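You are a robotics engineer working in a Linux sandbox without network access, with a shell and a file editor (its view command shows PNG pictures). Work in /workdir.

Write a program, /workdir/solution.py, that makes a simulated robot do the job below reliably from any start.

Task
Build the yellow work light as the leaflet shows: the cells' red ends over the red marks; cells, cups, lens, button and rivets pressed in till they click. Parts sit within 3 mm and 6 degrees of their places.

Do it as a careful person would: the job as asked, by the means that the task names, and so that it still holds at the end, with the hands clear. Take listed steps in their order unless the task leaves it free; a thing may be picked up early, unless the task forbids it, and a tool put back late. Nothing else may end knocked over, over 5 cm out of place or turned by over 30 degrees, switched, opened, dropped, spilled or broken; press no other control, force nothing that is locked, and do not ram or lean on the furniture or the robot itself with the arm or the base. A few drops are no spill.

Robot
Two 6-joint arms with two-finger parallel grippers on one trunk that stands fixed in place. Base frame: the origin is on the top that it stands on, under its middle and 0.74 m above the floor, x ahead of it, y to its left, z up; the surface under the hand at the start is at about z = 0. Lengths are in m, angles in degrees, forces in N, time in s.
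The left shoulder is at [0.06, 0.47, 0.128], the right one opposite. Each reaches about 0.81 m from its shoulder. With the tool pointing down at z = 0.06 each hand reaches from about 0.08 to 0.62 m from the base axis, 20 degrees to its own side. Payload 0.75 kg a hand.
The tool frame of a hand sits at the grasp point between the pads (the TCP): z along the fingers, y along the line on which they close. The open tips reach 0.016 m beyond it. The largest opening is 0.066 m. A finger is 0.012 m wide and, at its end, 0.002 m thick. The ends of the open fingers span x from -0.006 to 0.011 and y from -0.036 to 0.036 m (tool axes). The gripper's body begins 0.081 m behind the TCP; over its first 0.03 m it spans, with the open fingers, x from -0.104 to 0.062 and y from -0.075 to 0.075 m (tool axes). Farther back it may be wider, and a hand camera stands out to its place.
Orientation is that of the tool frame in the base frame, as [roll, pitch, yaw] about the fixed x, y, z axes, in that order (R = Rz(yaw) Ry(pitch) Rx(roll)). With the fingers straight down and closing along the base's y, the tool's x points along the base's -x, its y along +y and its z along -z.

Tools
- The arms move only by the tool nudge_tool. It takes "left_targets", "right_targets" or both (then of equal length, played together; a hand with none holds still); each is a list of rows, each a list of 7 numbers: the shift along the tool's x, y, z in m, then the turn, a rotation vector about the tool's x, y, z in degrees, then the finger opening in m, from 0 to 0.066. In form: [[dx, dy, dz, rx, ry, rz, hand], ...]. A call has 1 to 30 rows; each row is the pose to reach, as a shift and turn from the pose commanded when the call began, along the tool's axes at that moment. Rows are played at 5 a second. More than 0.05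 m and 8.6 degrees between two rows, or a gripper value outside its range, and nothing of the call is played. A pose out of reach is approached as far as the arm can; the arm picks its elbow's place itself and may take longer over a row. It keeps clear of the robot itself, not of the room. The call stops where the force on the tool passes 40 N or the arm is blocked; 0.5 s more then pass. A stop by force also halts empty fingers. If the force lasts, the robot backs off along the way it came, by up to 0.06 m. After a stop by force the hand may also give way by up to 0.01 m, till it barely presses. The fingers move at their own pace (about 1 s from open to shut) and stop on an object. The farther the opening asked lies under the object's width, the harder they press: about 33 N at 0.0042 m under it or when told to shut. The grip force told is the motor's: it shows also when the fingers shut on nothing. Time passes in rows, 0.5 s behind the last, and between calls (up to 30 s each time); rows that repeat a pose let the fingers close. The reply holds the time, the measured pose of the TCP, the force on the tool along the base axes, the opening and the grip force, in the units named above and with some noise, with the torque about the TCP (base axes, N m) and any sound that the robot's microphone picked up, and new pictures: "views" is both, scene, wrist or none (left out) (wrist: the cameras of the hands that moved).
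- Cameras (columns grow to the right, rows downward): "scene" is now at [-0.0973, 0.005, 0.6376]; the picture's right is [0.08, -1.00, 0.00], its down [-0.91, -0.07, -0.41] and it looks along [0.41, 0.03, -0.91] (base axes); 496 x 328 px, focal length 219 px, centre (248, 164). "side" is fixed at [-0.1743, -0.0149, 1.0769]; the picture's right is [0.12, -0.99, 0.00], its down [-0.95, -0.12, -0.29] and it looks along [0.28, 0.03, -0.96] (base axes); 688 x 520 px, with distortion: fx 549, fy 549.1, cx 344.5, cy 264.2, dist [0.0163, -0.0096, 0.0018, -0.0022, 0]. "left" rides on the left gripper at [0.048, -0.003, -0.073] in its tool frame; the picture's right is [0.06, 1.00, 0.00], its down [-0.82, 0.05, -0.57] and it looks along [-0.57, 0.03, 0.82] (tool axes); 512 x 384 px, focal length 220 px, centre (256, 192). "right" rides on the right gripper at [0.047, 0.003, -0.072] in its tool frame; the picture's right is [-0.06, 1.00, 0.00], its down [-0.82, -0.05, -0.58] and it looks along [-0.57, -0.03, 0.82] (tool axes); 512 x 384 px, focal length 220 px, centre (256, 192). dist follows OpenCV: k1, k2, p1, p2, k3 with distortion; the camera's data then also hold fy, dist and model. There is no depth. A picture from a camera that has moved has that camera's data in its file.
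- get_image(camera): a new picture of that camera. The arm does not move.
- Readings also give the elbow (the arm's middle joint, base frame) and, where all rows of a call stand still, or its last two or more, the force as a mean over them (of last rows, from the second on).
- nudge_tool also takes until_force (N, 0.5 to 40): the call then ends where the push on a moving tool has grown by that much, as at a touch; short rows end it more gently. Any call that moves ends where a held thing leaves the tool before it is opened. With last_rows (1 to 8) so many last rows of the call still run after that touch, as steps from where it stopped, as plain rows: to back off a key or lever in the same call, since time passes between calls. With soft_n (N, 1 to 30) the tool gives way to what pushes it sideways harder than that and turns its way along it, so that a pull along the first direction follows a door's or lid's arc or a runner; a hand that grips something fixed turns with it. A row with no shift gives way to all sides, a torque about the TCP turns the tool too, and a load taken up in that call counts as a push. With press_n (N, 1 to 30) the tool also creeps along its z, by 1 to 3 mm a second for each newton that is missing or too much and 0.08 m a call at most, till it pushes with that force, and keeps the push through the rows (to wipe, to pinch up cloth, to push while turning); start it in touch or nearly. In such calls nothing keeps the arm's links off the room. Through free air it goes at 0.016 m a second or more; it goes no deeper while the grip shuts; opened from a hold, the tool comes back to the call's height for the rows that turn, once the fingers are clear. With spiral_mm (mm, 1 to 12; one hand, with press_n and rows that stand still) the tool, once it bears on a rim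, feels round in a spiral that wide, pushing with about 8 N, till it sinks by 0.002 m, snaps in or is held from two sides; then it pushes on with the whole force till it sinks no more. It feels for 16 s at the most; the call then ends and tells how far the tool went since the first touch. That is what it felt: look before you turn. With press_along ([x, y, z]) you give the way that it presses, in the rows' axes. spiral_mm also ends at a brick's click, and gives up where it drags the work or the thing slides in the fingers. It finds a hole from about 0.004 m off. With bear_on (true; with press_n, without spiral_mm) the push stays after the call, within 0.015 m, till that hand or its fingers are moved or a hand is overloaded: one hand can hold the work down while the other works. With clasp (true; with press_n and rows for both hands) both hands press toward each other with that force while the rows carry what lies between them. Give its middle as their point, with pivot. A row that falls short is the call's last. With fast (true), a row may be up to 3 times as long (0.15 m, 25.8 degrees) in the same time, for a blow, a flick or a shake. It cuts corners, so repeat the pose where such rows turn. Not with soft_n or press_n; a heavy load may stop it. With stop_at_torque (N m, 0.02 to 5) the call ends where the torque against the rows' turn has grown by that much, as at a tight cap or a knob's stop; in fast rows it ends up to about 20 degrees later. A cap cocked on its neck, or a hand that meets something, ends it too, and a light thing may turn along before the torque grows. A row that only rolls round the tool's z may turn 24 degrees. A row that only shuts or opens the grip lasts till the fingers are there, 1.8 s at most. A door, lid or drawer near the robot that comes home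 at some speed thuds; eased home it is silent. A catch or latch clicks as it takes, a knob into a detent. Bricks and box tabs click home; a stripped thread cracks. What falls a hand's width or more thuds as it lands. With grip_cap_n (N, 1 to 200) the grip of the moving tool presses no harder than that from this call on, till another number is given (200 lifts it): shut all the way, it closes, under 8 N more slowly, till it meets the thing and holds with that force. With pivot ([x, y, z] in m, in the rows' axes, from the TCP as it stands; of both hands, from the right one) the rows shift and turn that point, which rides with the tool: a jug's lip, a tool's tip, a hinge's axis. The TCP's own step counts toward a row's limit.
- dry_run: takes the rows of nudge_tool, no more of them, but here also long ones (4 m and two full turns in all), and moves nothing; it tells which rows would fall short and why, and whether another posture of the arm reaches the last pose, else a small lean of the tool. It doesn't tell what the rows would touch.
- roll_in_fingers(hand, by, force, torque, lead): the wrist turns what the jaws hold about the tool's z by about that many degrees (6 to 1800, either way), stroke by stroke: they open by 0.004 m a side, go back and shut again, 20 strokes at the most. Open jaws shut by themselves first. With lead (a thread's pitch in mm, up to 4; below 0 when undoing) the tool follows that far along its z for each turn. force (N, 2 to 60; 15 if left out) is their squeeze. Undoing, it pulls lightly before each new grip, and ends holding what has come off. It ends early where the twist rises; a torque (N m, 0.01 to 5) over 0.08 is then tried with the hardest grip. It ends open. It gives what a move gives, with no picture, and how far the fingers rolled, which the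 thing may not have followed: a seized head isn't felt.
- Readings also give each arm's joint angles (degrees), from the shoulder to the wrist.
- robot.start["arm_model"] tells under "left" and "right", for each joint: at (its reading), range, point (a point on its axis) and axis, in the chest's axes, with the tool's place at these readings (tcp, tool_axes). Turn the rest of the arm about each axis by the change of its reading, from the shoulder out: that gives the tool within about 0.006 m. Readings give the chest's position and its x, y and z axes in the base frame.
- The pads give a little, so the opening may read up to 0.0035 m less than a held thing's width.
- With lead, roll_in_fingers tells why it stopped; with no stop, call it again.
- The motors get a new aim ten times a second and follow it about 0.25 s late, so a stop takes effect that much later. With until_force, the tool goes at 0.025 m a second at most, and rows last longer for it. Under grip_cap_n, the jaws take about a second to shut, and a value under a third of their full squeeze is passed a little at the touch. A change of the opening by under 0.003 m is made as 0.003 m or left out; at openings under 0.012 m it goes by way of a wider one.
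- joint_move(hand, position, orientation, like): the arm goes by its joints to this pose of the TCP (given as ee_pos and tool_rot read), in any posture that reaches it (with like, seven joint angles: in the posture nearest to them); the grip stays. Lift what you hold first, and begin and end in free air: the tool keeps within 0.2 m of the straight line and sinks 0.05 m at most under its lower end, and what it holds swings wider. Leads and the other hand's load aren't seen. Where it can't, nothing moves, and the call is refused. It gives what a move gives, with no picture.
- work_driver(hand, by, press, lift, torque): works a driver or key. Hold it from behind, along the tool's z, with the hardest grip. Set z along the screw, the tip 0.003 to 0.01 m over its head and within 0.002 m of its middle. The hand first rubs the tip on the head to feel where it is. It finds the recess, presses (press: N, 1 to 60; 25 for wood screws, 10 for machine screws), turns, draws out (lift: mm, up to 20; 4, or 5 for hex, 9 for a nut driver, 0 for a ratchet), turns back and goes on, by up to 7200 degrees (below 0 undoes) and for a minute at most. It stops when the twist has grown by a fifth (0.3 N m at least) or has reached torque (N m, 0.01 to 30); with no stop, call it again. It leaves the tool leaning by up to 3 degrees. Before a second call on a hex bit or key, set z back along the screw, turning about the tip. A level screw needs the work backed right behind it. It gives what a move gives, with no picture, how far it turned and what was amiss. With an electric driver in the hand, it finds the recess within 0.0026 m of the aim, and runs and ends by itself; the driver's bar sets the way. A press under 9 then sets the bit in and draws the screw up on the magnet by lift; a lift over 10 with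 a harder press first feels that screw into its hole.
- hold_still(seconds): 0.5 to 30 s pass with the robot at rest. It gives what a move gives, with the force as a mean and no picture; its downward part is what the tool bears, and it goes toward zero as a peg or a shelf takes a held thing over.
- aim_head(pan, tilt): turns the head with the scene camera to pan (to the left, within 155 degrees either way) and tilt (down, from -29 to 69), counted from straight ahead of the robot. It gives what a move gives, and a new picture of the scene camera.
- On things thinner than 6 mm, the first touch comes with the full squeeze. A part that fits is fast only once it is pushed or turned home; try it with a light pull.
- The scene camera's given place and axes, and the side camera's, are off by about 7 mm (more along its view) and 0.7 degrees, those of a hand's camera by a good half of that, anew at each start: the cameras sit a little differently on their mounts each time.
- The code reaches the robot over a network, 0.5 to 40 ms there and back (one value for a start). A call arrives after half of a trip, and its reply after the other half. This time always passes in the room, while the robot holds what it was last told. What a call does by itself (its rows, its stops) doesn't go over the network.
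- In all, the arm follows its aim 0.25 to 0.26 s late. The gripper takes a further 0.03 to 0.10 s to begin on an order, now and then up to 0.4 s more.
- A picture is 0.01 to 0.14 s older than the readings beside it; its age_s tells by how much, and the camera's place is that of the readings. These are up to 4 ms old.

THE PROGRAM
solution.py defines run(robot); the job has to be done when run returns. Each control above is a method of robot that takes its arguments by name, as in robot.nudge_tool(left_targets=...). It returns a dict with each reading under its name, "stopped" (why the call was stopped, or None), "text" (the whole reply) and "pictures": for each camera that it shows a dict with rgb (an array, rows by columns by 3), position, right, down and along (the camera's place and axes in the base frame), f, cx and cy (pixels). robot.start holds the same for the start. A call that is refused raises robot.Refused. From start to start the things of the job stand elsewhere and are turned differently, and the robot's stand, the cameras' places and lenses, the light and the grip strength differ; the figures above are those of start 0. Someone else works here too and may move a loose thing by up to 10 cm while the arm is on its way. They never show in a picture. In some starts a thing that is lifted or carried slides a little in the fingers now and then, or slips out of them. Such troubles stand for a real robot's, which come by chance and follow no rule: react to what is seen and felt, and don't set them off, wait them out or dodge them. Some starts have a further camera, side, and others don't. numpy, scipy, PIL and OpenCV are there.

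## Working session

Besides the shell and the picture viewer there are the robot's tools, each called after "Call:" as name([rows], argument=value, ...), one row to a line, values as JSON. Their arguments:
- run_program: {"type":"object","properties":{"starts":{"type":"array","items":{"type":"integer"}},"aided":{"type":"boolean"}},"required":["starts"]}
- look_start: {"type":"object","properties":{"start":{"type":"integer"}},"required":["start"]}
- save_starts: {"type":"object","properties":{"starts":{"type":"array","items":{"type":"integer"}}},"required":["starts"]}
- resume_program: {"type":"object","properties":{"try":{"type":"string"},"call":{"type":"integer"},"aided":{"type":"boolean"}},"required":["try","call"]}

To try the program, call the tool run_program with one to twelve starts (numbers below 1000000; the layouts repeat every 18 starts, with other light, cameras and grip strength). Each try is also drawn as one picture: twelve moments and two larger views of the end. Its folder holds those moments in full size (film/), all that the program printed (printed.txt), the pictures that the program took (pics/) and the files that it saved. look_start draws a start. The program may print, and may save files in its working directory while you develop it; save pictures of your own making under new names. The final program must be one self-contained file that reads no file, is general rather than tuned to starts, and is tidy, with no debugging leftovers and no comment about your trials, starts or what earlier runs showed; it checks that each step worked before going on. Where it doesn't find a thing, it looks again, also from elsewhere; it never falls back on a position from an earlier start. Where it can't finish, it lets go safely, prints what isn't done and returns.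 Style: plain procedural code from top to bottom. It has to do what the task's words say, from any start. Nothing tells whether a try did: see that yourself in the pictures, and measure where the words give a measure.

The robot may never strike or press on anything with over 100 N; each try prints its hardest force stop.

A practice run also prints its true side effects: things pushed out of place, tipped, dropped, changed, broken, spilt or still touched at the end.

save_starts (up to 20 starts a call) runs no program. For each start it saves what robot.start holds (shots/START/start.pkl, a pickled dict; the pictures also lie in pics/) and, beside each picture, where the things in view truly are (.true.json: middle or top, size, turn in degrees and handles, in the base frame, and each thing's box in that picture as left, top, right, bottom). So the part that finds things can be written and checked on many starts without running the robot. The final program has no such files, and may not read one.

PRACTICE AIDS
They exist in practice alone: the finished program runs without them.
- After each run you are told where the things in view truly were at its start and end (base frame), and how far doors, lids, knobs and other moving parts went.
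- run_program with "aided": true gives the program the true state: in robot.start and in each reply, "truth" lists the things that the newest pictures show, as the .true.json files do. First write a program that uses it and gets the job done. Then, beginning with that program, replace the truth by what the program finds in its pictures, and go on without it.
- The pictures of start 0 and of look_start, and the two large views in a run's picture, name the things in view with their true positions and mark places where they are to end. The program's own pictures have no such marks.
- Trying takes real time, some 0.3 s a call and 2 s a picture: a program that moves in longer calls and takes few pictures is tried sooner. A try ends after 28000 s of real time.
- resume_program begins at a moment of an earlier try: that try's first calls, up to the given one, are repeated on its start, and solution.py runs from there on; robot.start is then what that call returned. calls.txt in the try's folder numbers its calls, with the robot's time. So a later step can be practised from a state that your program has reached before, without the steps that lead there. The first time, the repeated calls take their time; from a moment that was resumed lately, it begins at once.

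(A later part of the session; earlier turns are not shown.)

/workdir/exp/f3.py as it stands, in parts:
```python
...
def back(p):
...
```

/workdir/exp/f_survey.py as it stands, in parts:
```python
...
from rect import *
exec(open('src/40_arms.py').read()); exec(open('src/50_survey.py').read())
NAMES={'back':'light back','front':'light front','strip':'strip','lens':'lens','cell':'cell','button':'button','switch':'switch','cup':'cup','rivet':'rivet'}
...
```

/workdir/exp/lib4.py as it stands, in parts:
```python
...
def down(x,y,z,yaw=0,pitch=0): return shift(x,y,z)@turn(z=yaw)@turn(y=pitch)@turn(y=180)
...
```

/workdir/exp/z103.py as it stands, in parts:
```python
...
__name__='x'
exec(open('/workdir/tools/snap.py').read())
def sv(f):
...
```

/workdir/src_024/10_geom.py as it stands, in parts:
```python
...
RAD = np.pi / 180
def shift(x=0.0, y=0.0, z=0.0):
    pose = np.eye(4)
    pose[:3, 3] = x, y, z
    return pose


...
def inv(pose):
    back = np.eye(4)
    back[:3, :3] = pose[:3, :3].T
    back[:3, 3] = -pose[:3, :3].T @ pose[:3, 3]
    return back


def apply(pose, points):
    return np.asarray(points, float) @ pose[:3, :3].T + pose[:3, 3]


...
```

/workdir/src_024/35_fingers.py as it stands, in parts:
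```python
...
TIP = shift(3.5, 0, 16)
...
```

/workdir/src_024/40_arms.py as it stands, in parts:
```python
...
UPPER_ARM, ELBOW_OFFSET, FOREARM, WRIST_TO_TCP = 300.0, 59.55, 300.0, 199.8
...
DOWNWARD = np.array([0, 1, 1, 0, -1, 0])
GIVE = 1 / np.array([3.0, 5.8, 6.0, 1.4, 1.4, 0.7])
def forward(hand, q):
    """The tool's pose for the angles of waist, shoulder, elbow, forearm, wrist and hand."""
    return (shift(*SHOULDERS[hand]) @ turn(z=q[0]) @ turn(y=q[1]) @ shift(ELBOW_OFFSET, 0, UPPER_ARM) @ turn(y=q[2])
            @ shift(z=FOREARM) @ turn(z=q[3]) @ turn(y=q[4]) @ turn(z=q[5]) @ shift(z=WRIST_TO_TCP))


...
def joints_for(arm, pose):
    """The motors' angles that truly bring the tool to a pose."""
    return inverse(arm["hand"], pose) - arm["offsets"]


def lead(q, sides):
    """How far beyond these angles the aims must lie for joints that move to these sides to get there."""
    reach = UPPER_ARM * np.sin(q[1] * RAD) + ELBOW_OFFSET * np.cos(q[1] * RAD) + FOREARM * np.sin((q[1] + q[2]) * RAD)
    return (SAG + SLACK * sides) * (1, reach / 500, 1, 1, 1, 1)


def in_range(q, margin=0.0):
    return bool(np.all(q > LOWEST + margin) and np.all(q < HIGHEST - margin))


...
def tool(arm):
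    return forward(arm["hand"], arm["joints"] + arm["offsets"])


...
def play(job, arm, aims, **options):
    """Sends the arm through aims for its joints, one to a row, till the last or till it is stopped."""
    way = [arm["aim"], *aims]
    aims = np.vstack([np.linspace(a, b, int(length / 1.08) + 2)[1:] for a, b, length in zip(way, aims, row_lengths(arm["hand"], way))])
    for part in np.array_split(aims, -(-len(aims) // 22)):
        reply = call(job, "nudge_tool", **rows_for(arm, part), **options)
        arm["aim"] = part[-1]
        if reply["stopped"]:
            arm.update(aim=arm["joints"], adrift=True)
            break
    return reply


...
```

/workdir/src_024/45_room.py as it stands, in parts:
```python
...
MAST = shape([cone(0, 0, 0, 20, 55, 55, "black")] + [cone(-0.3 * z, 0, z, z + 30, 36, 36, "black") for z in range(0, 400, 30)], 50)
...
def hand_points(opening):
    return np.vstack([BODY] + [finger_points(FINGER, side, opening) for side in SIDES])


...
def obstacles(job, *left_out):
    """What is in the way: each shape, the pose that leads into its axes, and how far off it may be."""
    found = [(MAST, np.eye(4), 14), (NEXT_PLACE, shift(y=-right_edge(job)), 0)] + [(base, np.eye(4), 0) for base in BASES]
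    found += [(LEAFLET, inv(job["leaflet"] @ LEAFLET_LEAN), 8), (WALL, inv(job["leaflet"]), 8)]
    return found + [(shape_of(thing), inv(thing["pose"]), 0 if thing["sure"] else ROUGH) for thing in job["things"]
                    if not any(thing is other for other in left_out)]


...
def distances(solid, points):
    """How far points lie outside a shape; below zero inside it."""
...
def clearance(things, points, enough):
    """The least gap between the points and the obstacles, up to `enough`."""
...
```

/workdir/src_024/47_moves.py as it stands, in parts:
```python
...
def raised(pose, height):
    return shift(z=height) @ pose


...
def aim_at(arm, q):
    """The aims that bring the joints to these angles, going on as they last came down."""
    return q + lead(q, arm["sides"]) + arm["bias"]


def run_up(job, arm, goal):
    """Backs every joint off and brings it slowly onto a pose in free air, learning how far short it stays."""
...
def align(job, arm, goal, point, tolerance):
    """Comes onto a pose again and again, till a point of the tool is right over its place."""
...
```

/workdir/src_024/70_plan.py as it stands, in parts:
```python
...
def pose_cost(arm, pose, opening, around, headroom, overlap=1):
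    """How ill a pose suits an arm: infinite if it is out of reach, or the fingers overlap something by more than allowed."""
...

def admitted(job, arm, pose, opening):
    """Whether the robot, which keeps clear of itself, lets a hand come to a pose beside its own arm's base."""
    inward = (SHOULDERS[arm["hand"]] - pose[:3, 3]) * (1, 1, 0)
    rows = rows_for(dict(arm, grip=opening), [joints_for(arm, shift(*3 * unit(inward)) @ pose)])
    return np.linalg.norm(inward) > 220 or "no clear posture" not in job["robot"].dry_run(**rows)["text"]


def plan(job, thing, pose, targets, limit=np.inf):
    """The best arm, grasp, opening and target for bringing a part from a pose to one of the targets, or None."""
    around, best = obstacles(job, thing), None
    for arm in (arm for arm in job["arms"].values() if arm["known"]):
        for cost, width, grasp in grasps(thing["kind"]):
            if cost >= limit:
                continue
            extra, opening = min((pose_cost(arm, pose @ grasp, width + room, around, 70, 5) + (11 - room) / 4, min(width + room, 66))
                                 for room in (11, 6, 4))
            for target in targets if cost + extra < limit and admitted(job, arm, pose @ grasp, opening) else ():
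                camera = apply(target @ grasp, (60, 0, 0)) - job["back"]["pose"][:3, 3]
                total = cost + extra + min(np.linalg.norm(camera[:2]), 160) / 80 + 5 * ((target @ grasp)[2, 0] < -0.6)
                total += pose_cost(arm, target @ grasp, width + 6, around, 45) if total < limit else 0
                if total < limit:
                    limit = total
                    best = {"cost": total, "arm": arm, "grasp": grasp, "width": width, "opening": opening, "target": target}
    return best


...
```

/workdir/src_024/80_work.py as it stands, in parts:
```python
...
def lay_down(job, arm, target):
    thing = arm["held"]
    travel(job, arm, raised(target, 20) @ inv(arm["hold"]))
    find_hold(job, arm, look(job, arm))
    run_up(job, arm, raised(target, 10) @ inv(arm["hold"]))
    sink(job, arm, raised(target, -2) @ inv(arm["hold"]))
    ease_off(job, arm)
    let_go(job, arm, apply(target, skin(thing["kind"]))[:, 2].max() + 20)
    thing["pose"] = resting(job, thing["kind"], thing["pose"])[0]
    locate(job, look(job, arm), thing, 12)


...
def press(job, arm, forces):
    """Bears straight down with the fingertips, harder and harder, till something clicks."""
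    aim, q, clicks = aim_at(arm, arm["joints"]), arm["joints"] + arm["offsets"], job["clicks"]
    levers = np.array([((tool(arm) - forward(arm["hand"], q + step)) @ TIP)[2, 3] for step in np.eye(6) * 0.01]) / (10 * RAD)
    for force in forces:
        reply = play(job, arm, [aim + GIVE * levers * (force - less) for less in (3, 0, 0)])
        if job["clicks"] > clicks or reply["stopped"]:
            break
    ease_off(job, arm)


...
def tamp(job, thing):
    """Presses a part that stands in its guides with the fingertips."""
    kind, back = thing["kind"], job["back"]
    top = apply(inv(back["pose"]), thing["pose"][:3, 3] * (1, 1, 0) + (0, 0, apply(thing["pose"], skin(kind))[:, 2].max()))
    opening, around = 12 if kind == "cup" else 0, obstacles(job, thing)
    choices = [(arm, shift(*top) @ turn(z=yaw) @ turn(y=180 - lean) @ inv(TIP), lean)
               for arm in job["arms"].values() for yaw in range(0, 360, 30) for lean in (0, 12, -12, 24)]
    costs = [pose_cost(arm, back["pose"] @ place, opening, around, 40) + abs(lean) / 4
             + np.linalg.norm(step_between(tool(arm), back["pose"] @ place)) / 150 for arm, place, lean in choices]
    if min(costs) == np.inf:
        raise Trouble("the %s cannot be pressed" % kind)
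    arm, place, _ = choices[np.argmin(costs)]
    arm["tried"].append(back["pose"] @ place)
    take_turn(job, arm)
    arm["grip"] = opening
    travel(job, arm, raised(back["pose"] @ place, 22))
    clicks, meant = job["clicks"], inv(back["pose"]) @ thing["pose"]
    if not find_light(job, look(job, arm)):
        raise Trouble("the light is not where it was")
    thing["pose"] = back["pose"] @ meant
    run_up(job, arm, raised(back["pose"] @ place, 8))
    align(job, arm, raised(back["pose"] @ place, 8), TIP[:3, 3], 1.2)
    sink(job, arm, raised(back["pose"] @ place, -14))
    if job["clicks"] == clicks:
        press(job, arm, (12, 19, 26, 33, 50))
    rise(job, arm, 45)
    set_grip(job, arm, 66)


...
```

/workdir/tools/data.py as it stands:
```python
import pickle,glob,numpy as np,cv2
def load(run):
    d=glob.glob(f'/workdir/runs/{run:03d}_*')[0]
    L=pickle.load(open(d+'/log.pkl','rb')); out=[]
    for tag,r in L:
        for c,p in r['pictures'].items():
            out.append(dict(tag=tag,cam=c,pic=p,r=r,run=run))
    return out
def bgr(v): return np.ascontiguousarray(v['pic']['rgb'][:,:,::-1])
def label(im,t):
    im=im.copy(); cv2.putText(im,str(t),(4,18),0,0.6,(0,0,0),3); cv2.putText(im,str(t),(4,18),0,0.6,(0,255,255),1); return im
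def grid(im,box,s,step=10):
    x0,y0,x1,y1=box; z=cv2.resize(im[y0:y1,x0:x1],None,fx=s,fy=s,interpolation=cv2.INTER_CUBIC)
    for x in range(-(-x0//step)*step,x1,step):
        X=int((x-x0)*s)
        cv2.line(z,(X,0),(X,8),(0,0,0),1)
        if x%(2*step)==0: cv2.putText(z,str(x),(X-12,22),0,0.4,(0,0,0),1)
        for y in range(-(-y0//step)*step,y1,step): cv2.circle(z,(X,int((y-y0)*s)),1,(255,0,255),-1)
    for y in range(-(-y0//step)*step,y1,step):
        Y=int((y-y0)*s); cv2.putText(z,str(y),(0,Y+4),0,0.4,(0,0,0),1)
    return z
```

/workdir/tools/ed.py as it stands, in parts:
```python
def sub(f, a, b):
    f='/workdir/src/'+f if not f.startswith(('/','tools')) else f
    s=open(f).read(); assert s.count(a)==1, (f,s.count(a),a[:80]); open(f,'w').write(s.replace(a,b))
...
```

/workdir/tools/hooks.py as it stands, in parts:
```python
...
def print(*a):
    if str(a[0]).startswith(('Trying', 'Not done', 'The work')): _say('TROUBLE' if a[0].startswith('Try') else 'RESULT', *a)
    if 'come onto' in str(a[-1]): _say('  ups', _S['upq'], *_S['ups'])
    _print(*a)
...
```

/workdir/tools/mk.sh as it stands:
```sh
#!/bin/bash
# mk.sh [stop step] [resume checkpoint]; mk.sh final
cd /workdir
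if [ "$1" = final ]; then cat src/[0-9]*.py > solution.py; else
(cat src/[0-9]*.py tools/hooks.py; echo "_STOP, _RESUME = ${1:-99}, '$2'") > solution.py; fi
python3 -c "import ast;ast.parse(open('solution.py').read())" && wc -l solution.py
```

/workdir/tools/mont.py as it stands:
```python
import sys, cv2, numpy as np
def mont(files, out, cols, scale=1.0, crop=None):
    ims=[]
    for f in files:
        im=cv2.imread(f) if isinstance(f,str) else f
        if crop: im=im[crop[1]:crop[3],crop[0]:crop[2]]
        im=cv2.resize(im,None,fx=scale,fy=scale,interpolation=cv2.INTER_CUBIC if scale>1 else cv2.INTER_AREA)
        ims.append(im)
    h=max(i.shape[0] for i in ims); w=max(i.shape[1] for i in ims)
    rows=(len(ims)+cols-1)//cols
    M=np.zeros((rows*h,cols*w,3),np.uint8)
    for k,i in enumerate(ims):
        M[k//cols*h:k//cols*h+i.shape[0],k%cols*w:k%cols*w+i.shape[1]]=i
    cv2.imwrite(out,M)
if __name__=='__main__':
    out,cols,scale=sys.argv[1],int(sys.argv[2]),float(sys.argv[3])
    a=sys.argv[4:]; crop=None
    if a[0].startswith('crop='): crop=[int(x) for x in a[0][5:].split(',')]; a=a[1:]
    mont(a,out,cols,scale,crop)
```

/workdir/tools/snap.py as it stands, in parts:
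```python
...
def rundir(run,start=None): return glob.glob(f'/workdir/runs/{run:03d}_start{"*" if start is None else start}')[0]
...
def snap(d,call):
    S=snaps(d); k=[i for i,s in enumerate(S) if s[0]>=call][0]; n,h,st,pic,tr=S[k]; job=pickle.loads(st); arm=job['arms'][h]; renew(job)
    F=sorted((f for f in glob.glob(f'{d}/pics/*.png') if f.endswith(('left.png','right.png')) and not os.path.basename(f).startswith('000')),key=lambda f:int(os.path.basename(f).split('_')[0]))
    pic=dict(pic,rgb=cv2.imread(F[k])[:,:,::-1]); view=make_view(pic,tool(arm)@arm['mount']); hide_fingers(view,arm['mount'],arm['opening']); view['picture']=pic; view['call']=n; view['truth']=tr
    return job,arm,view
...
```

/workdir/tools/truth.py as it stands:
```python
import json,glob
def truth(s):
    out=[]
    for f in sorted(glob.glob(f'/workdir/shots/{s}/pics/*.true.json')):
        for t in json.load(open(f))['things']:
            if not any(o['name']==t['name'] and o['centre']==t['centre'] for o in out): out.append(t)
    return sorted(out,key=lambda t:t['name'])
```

```bash
cd /workdir; cat > /tmp/z.py <<'E'
import sys,re,collections
__name__='x'
exec(open('/workdir/tools/snap.py').read())
D=pickle.load(open('/workdir/runs/026_start107/mast.pkl','rb'))
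print(collections.Counter(re.sub(r'[-\d.]+','#',d[4])[:200] for d in D).most_common(12))
bad=np.array(['no clear posture' in d[4] for d in D]); gap=np.array([d[3] for d in D])
for a in range(-10,30,4):
    m=(gap>=a)&(gap<a+4); print(a,m.sum(),bad[m].sum())
for d in D:
    if 'no clear posture' in d[4] and d[3]>6:
        P=apply(d[1],hand_points(d[2])); g=distances(MAST,P)-14; k=g.argmin()
        print(d[0],d[2],'%.0f'%d[3],d[1][:3,3].round(),'pt',hand_points(d[2])[k].round(),P[k].round(),re.search(r'\(row 1: ([^;]*; [^;]*)',d[4]).group(1))
E
python3 /tmp/z.py
```

```text
[('every row is in reach', 367), ('left hand would fall short: row # (row #: joint # at its end (# is at the shoulder); short by # m and # degrees; another posture of the arm reaches the last pose)', 76), ('right hand would fall short: row # (row #: joint # at its end (# is at the shoulder); short by # m and # degrees; another posture of the arm reaches the last pose)', 43), ("left hand would fall short: row # (row #: the arm would meet the robot's body; short by # m and # degrees; no clear posture reaches the last pose from here; it does with the tool turned by [#, #, #] d", 5), ("right hand would fall short: row # (row #: the arm would meet the robot's body; short by # m and # degrees; no clear posture reaches the last pose from here; it does with the tool turned by [#, #, #] ", 5), ('right hand would fall short: row # (row #: joint # at its end (# is at the shoulder); short by # m and # degrees; no clear posture reaches the last pose from here; it does with the tool turned by [#, ', 1), ("right hand would fall short: row # (row #: the arm would meet the robot's body; short by # m and # degrees; another posture of the arm reaches the last pose)", 1), ("left hand would fall short: row # (row #: the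 arm would meet the robot's body; short by # m and # degrees; no clear posture reaches the last pose from here)", 1), ('left hand would fall short: row # (row #: joint # at its end (# is at the shoulder); short by # m and # degrees; no clear posture reaches the last pose from here; it does with the tool turned by [#, #', 1)]
-10 35 10
-6 44 1
-2 47 0
2 43 1
6 57 1
10 59 0
14 53 0
18 61 0
22 55 0
26 46 0
left 0.0 6 [46. 28. 90.] pt [ 9. -3. 13.] [31. 26. 82.] the arm would meet the robot's body; short by 0.004 m and 0.0 degrees
```

```bash
cd /workdir; cat > /tmp/z.py <<'E'
import sys,re,collections
__name__='x'
exec(open('/workdir/tools/snap.py').read())
job,arm,view=snap(rundir(25,107),417) if 0 else (pickle.loads(pickle.load(open('/workdir/runs/024_start107/ck_397.pkl','rb'))[2]),0,0)
arm=job['arms']['left']
pose=shift(146.7,-56.9,65.1+3); pose[:3,:3]=Rotation.from_euler('xyz',[-179.9,-20.1,-13.9],degrees=True).as_matrix()
def yielding(arm,q):
    pose=forward(arm['hand'],q+arm['offsets'])
    return GIVE*np.array([((pose-forward(arm['hand'],q+arm['offsets']+s))@TIP)[2,3] for s in np.eye(6)*.01])/(10*RAD)
q=joints_for(arm,pose); print(q,yielding(arm,q)*35)
for F in (0,7,20,35):
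    A=forward('left',q+lead(q,DOWNWARD)+F*yielding(arm,q)); P=apply(A,hand_points(14)); g=distances(MAST,P)-14; k=g.argmin()
    print(F,A[:3,3],'%.1f'%g[k],hand_points(14)[k],P[k],'wrist',apply(A,(0,0,-WRIST_TO_TCP)))
D=pickle.load(open('/workdir/runs/026_start107/mast.pkl','rb'))
for d in D:
    if "robot's body" in d[4]:
        P=apply(d[1],hand_points(d[2])); g=distances(MAST,P)-14; k=g.argmin()
        print(d[0],d[2],'%.0f'%d[3],d[1][:3,3].round(),'pt',hand_points(d[2])[k].round(),P[k].round(),re.search(r'\(row 1: [^;]*; ([^;]*)',d[4]).group(1),apply(d[1],(0,0,-WRIST_TO_TCP)).round())
E
python3 /tmp/z.py
```

```text
[-88.    35.42  70.84  20.67  69.29  95.45] [ 0.    3.21  1.81 -1.79  0.31  0.  ]
0 [144.39 -57.7   68.43] 2.1 [-104.  -25. -111.] [ 15.64  -6.67 136.13] wrist [ 77.82 -39.81 255.96]
7 [143.22 -54.96  60.16] -2.6 [-104.  -25. -111.] [ 14.82  -5.47 129.62] wrist [ 77.85 -40.67 248.43]
20 [141.04 -49.54  45.02] -9.6 [-104.  -25. -111.] [ 13.29  -3.01 117.66] wrist [ 77.9  -41.94 234.43]
35 [138.49 -42.72  27.9 ] -11.5 [-104.  -25. -111.] [ 11.52   0.21 104.04] wrist [ 77.93 -42.92 218.3 ]
left 22.0 -9 [82. 11. 48.] pt [ 12.  75. -81.] [  7. -15. 125.] short by 0.012 m and 3.0 degrees [ 83. -60. 234.]
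left 0.0 -10 [140.  34.  31.] pt [-104.  -25.  -81.] [19. 17. 84.] short by 0.005 m and 3.0 degrees [ 97.   1. 223.]
left 0.0 -7 [ 34.   2. 107.] pt [ 8. -2. 16.] [21. 10. 96.] short by 0.008 m and 1.0 degrees [109. -40. 287.]
right 0.0 -6 [ 78. -73.  15.] pt [ 62.  75. -81.] [  7. -27. 110.] short by 0.004 m and 1.0 degrees [134.  14. 187.]
right 0.0 -5 [  4. 128.  32.] pt [ 12.  75. -81.] [10. 35. 93.] short by 0.032 m and 9.0 degrees [ 75.  75. 211.]
right 22.0 -6 [ 19. -44. 129.] pt [ 9. 14. 13.] [  5. -31. 121.] short by 0.005 m and 0.0 degrees [108. -44. 308.]
left 0.0 -7 [96.  8. 29.] pt [ 29. -75. -81.] [ 6. 31. 96.] short by 0.007 m and 2.0 degrees [ 72.  77. 215.]
left 0.0 -6 [59. 43. 34.] pt [ 8. -2. 16.] [45. 44. 22.] short by 0.014 m and 1.0 degrees [129.  28. 220.]
right 0.0 -8 [ 91. -21.  34.] pt [ 45.  75. -81.] [ 13.  -5. 124.] short by 0.004 m and 1.0 degrees [114.  17. 229.]
right 66.0 -10 [70. -8. 64.] pt [ 62. -75. -81.] [ -6.   9. 164.] short by 0.008 m and 2.0 degrees [ 95. -61. 255.]
left 0.0 6 [46. 28. 90.] pt [ 9. -3. 13.] [31. 26. 82.] short by 0.004 m and 0.0 degrees [136.  20. 268.]
right 66.0 3 [72. 42. 51.] pt [  8. -35.  16.] [47. 13. 40.] short by 0.006 m and 0.0 degrees [138.  28. 239.]
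```

```bash
cd /workdir; cat > /tmp/e.py <<'E'
exec(open('/workdir/tools/ed.py').read())
sub('40_arms.py','''def in_range(q''','''def yielding(arm, q):
    """How far beyond these angles the aims must lie for each newton with which the fingertips are to press down."""
    poses = np.array([forward(arm["hand"], q + arm["offsets"] + step) @ TIP for step in np.eye(7, 6, -1) * 0.01])
    return GIVE * (poses[0, 2, 3] - poses[1:, 2, 3]) / (10 * RAD)


def in_range(q''')
sub('40_arms.py','''        arm["aim"] = part[-1]
        if reply["stopped"]:''','''        arm["aim"] = part[-1]
        if "out of reach" in reply["text"]:
            reply = dict(reply, stopped="the arm cannot get there")
        if reply["stopped"]:''')
sub('80_work.py','''    aim, q, clicks = aim_at(arm, arm["joints"]), arm["joints"] + arm["offsets"], job["clicks"]
    levers = np.array([((tool(arm) - forward(arm["hand"], q + step)) @ TIP)[2, 3] for step in np.eye(6) * 0.01]) / (10 * RAD)
    for force in forces:
        reply = play(job, arm, [aim + GIVE * levers * (force - less) for less in (3, 0, 0)])''','''    aim, give, clicks = aim_at(arm, arm["joints"]), yielding(arm, arm["joints"]), job["clicks"]
    for force in forces:
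        reply = play(job, arm, [aim + give * (force - less) for less in (3, 0, 0)])''')
sub('70_plan.py','''def admitted(job''','''def can_press(arm, pose, opening):
    """Whether the aims for a hard press at a pose stay as far from the mast as the robot demands."""
    q = joints_for(arm, pose)
    aim = forward(arm["hand"], q + lead(q, DOWNWARD) + 33 * yielding(arm, q))
    return clearance([(MAST, np.eye(4), 14)], apply(aim, hand_points(opening)), 6) >= 6


def admitted(job''')
sub('70_plan.py','''    around, best = obstacles(job, thing), None
''','''    around, pressed, best = obstacles(job, thing), thing["kind"] in ("cell", "cup", "lens", "button"), None
''')
sub('70_plan.py','''                if total < limit:
                    limit = total''','''                if total < limit and (not pressed or can_press(arm, target @ grasp, width)):
                    limit = total''')
sub('80_work.py','''    costs = [pose_cost(arm, back["pose"] @ place, opening, around, 40) + abs(lean) / 4
             + np.linalg''','''    costs = [pose_cost(arm, back["pose"] @ place, opening, around, 40) + abs(lean) / 4
             + 20 * (not can_press(arm, back["pose"] @ place, opening))
             + np.linalg''')
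sub('80_work.py','''    run_up(job, arm, raised(target, 10) @ inv(arm["hold"]))
''','''    run_up(job, arm, raised(target, 10) @ inv(arm["hold"]))
    align(job, arm, raised(target, 10) @ inv(arm["hold"]), arm["hold"][:3, 3], 3)
''')
E
python3 /tmp/e.py; tools/mk.sh; (OMP_NUM_THREADS=1 python3 tools/mock.py 0 1 2 3 4 5 6 7 8 > /tmp/m1.txt 2>&1 & OMP_NUM_THREADS=1 python3 tools/mock.py 9 10 11 12 13 14 15 16 17 > /tmp/m2.txt 2>&1; wait); cut -c1-220 /tmp/m1.txt /tmp/m2.txt
```

```text
2123 solution.py
None [] 0 sim810 cpu56 dry67 [238. -36.  15.] views42 bacR1 views37 celL3 celL3 swiL2 strR3 cupR1 cupR1 cupR1 cupR1 froR2 lenL6 butL4 rivL11 rivR10 rivL2 rivR12 rivL13 rivL12 [The work light is built.]
None [] 1 sim796 cpu25 dry57 [154.  60. -75.] views56 bacR2 views49 celL5 celL3 swiL6 strR2 cupR2 cupR1 cupR1 cupR1 froR1 lenL6 butR6 rivL11 rivL11 rivL11 rivL2 rivL13 rivL12 [The work light is built.]
None [] 2 sim891 cpu80 dry30 [238. -36.  15.] views51 strL7 bacL2 views52 celL4 celL3 swiL2 strR1 cupL1 cupR1 cupR1 cupR2 froR1 lenL6 butL4 rivL2 rivR12 rivL3 rivR15 rivL3 rivL11 rivL11 [The work light is built.]
None [] 3 sim898 cpu33 dry0 [238. -36.  15.] views55 cupL2 bacL3 views52 celL3 celL3 swiL3 strR2 cupL1 cupR1 cupL1 cupL1 froR2 lenR6 butR5 rivL2 rivR13 rivL4 rivR15 rivL12 rivR13 [The work light is built.]
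None [] 4 sim804 cpu23 dry126 [250. -24.  15.] views55 bacL4 views48 celL4 celL4 swiL2 strR1 cupR1 cupL1 cupL1 cupR1 froR1 lenL6 butL4 rivL3 rivR10 rivL17 rivL11 rivL11 [The work light is built.]
None [] 5 sim743 cpu19 dry56 [ 226.  -24. -150.] views49 bacL1 views50 celL4 celL3 swiL6 strR1 cupR0 cupR0 cupR1 cupR3 froR1 lenL6 butL4 rivL11 rivL12 rivL11 rivR12 [The work light is built.]
None [] 6 sim886 cpu53 dry16 [238.  36. 165.] views37 bacL1 views37 celL3 celL4 swiL3 strR1 cupR1 cupR1 cupL1 cupR1 froR1 lenL7 butL5 rivL9 rivL11 rivL2 rivR14 rivL3 rivL11 rivL2 rivL11 [The work light is built.]
None [] 7 sim907 cpu36 dry187 [250. 156. 165.] views55 bacL1 views5 celL3 celL4 swiL3 strR2 strL2 cupL0 cupL0 cupL1 cupL1 froR2 froL1 lenL6 butL5 rivL8 rivL14 rivL1 rivL14 rivL4 rivL11 rivL11 [The work light is built.]
None [] 8 sim904 cpu36 dry127 [238. -36.  15.] views51 rivR2 bacR2 views37 celL3 celL4 swiR2 strR1 cupR1 cupR1 cupR1 cupR3 froR1 lenR7 butL4 rivR1 rivR15 rivL2 rivR12 rivL11 rivR1 rivR12 [The work light is built.]
None [] 9 sim776 cpu26 dry1 [186. -89. -84.] views55 views25 celL4 celL5 swiR5 strR1 cupR0 cupR0 cupR1 cupR1 froR1 lenL5 butR5 rivL6 rivL11 rivL14 rivR14 rivR11 [The work light is built.]
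None [] 10 sim854 cpu26 dry17 [238. -36.  15.] views41 celR2 bacR1 views37 celR4 celL5 swiL3 strR1 cupR1 cupR1 cupR1 cupR1 froR1 lenL6 butL5 rivR2 rivR12 rivL3 rivR13 rivR11 rivL11 [The work light is built.]
None [] 11 sim946 cpu30 dry38 [238.  36. -15.] views41 cupR2 rivR3 bacR2 views52 celL3 celL4 swiL2 strR1 cupR1 cupR1 cupL1 cupR1 froR1 lenL6 butL4 rivL2 rivL14 rivL11 rivL2 rivL11 rivR3 rivR12 [The work light is built.]
None [] 12 sim935 cpu65 dry24 [238. -36.  15.] views57 strL2 bacL3 views52 celL3 celL4 swiL3 strL1 cupR1 cupL1 cupL1 cupR3 froR1 lenL6 butL4 rivL3 rivR13 rivL2 rivR14 rivL4 rivL12 rivL3 rivL12 [The work light is built.]
None [] 13 sim861 cpu27 dry145 [238.  36. -15.] views51 lenL3 bacL2 views37 celL11 celL4 swiL2 strR1 cupR1 cupL1 cupR4 cupR1 froR1 lenL6 butL4 rivL13 rivL14 rivL8 rivL12 rivL2 rivL11 [The work light is built.]
None [] 14 sim809 cpu34 dry26 [238.  36. 165.] views54 bacL1 views37 celL3 celL4 swiR3 strL3 cupR1 cupR1 cupR1 cupR1 froR1 lenR6 butL5 rivL19 rivL11 rivL2 rivR12 rivL11 rivR14 [The work light is built.]
None [] 15 sim849 cpu61 dry63 [226. -24.  30.] views43 cupL2 bacL1 views50 celL5 celL3 swiR3 strR1 cupL1 cupR2 cupR1 cupR0 froR1 lenR6 butL5 rivL5 rivR13 rivL6 rivR12 rivL14 rivL17 [The work light is built.]
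None [] 16 sim800 cpu20 dry0 [238.  36. -15.] views54 rivL1 bacL1 views37 celL3 celL7 swiL3 strR1 cupR1 cupR1 cupR1 cupL1 froR1 lenR7 butL4 rivL15 rivL14 rivL14 rivL11 [The work light is built.]
None [] 17 sim824 cpu25 dry30 [ 226.  -24. -150.] views51 bacR1 views40 celL7 celL3 celL4 swiL3 strR1 cupR0 cupR0 cupL1 cupR1 froR1 lenL5 butL7 rivL11 rivL11 rivL2 rivL11 rivR10 [The work light is built.]
```

```bash
cd /workdir; tools/mk.sh; rm -rf src_027; cp -r src src_027; sed -n 1,200p tools/mock.py | cut -c1-240; (OMP_NUM_THREADS=1 nohup nice python3 tools/mock.py $(seq 18 110) > /tmp/m3.txt 2>&1 &)
```

```text
2123 solution.py
"""Planner check with a perfect robot and perfect sight."""
import sys,glob,pickle,os,time
sys.path.insert(0,'/workdir/tools')
from truth import truth
src=''.join(open(f).read() for f in sorted(glob.glob('/workdir/src/[0-9]*.py'))); exec(src)
np.set_printoptions(precision=0,suppress=True,linewidth=200)
NAMES={'back':'light back','front':'light front'}
class Mock:
    class Refused(Exception): pass
    def __init__(s,d):
        s.L=pickle.load(open(d+'/log.pkl','rb')); s.start=s.L[0][1]; s.cmd={h:read_pose(s.start,h) for h in SHOULDERS}; s.open={h:.066 for h in SHOULDERS}; s.t=0; s.q={}
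    def reply(s):
        r={'stopped':None,'text':'click','heard':'snap' if sys._getframe(3).f_back.f_code.co_name=='press' else None,'time':s.t}
        for h in SHOULDERS:
            a=inverse(h,s.cmd[h]); q=s.q[h]=np.clip(s.q.get(h,a),a-lead(a,1),a-lead(a,-1)); T=forward(h,q); r[h+'_ee_pos']=T[:3,3]/1000; r[h+'_tool_rot']=Rotation.from_matrix(T[:3,:3]).as_euler('xyz',degrees=True)
            r[h+'_joint angles']=[0]*7; r[h+'_opening']=s.width/1000 if s.open[h]==0 else s.open[h]; r[h+'_force']=[0,0,0]; r[h+'_grasp_force']=0
            r[h+'_elbow']=(shift(*SHOULDERS[h])@turn(z=q[0])@turn(y=q[1])@shift(ELBOW_OFFSET,0,UPPER_ARM))[:3,3]/1000
        return r
    def nudge_tool(s,**k):
        for h in SHOULDERS:
            rows=k.get(h+'_targets')
            if rows:
                P=[s.cmd[h]]+[stepped(s.cmd[h],np.array(r[:6])*[1000,1000,1000,1,1,1]) for r in rows]
                for a,b in zip(P,P[1:]):
                    e=step_between(a,b); assert np.linalg.norm(e[:3])<50 and np.linalg.norm(e[3:])<8.6,('row too long',e)
                s.cmd[h]=P[-1]
                for p in P[1:]: a=inverse(h,p); s.q[h]=np.clip(s.q.get(h,a),a-lead(a,1),a-lead(a,-1))
                pass; s.open[h]=rows[-1][6]; s.t+=len(rows)/5+.5
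        return s.reply()
    def joint_move(s,hand,position,orientation,like): s.cmd[hand]=read_pose({hand+'_ee_pos':position,hand+'_tool_rot':orientation},hand); return s.reply()
    def dry_run(s,**k):
        (h,rows),=k.items(); h=h.split('_')[0]; T=stepped(s.cmd[h],np.array(rows[-1][:6])*[1000,1000,1000,1,1,1]); s.dry=getattr(s,'dry',0)+1
        g=min(np.linalg.norm(p-(0,0,np.clip(p[2],10,41)))-R for cx,cy,cz,R in ((-6,24,-93,167),(1,39,-37,138)) for e in (-1,1) for p in [apply(T,(cx,e*cy,cz))-SHOULDERS[h]*(1,1,0)])
        return {'text':'no clear posture' if g<0 else 'fine'}
    def aim_head(s,pan,tilt): return dict(s.reply(),pictures=s.L[{0:1,20:2,-20:3}.get(pan,1)][1]['pictures'])
def main(d,seed=None):
    global take_stock,glimpse,look,locate,find_hold,track_light,calibrate,locate_around,pick,plan,choose_site,new_job
    R=Mock(d); n=int(d.split('start')[1]); tr=truth(n%18); out=[]
    def settle(job,thing):
        thing['seer']=getattr(R,'hand','left')
        if thing.get('true') or thing['kind']=='stand': thing['sure']=True; return True
        c=[t for t in tr if NAMES.get(thing['kind'],thing['kind']) in t['name'] and not t.get('used')]
        if not c: return False
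        t=min(c,key=lambda t:np.linalg.norm(np.array(t['centre'][:2])*1000-footing(thing)[:2,3]))
        if np.linalg.norm(np.array(t['centre'][:2])*1000-footing(thing)[:2,3])>35: return False
        t['used']=True; P=flat(t['centre'][0]*1000,t['centre'][1]*1000,t['yaw']+(90 if thing['kind']=='rivet' else 0))@shift(-7*(thing['kind']=='rivet'))
        thing.update(pose=resting(job,thing['kind'],P@lying(thing['kind']))[0],sure=True,true=True); return True
    def look(job,arm):
        R.hand=arm['hand']
        v={'pose':tool(arm)@arm['mount'],'f':220,'centre':np.array([256,192]),'open':np.ones((384,512),np.float32)}; hide_fingers(v,arm['mount'],arm['opening']); arm['optics']=v
        job['back']['certainty']=np.eye(6)*1000; return v
    locate=lambda job,view,thing,radius,least=None:settle(job,thing)
    find_hold=lambda *a:True; track_light=lambda *a:True
    def locate_around(job,view,point):
        for t in job['things']:
            if np.linalg.norm(t['pose'][:2,3]-point[:2])<70+reach_of(t): settle(job,t)
    def calibrate(job,arm):
        take_turn(job,arm); look_at(job,arm,job['back'],215,30); settle(job,job['back'])
        V=viewpoints(job,arm,raised(job['back']['pose'],15)[:3,3],175,((0, 0), (22, 0), (-12, 0), (8, -20), (8, 20)),18); out.append(f'views{len(V)}')
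        for g,_,_ in spread_out(V,6): travel(job,arm,g,15,.6)
        arm['known']=True; return True
    def pick(job,thing,choice,f=O['pick']):
        R.width=choice['width']; out.append(f"{thing['kind'][:3]}{choice['arm']['hand'][0].upper()}{choice['cost']:.0f}"); f(job,thing,choice)
    globals()['print']=lambda *a,**k: out.append('['+' '.join(map(str,a))+']')
    def new_job(robot,f=O['new_job']): R.job=f(robot); return R.job
    def stock(job,view,f=O['take_stock']):
        if getattr(R,'stocked',0): return
        R.stocked=1; f(job,view); rng=np.random.default_rng(seed); keep=[t for t in job['things'] if t['kind']=='stand']
        base=[]
        for t in tr:
            k=[k for k in FOOTPRINTS if NAMES.get(k,k) in t['name'] and k!='stand' and not (k=='switch' and 'board' not in t['name'])]
            if k: base.append({'kind':k[0],'sure':True,'pose':flat(t['centre'][0]*1000,t['centre'][1]*1000,t['yaw']+90*(k[0]=='rivet'))@shift(-7*(k[0]=='rivet'))@lying(k[0]),'t':t})
        job['things']=keep+base; job['back']=[b for b in base if b['kind']=='back'][0]
        for s_ in keep: s_['sure']=True
        for b in base:
            b['pose']=resting(job,b['kind'],b['pose'])[0]; p0=footing(b); was=clearance(obstacles(job,b),apply(b['pose'],skin(b['kind']))+(0,0,1),8)
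            for _ in range(60):
                P=flat(*(p0[:2,3]+rng.uniform(-25,25,2)),rng.uniform(-180,180) if b['kind']!='back' else heading(p0[:,0])+rng.uniform(-30,30)+180*rng.integers(2))
                pts=apply(P@lying(b['kind']),skin(b['kind']))+(0,0,1)
                if min(from_shoulder(h,P[:3,3]) for h in SHOULDERS)>125 and clearance(obstacles(job,b),pts,8)>=8: b['pose']=P@lying(b['kind']); break
        for b in base:
            c=footing(b)@shift(7*(b['kind']=='rivet')); t=b.pop('t'); t['centre']=list(c[:3,3]/1000); t['yaw']=heading(c[:,0])-90*(b['kind']=='rivet'); b['sure']=False
    take_stock=stock if seed is not None else O['take_stock']; glimpse=(lambda job,kind,otherwise:otherwise) if seed is not None else O['glimpse']
    t0=time.process_time()
    try: run(R)
    except Exception as e:
        import traceback; out.append(traceback.format_exc()[-400:])
    b=R.job['back']['pose']; left=[(t['kind'],footing(t)[:2,3],round(heading(footing(t)[:,0]))) for t in R.job['things'] if t.get('troubles')]; __builtins__.print(seed,left,n%18,f'sim{R.t:.0f} cpu{time.process_time()-t0:.0f} dry{getattr(R,"
O=dict(take_stock=take_stock,glimpse=glimpse,pick=pick,recover=recover,new_job=new_job)
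if __name__=='__main__':
    for n in sys.argv[1:]: main(glob.glob(f'/workdir/runs/01[01]_start{int(n)%18+18}')[0],int(n) if int(n)>=18 else None)
```

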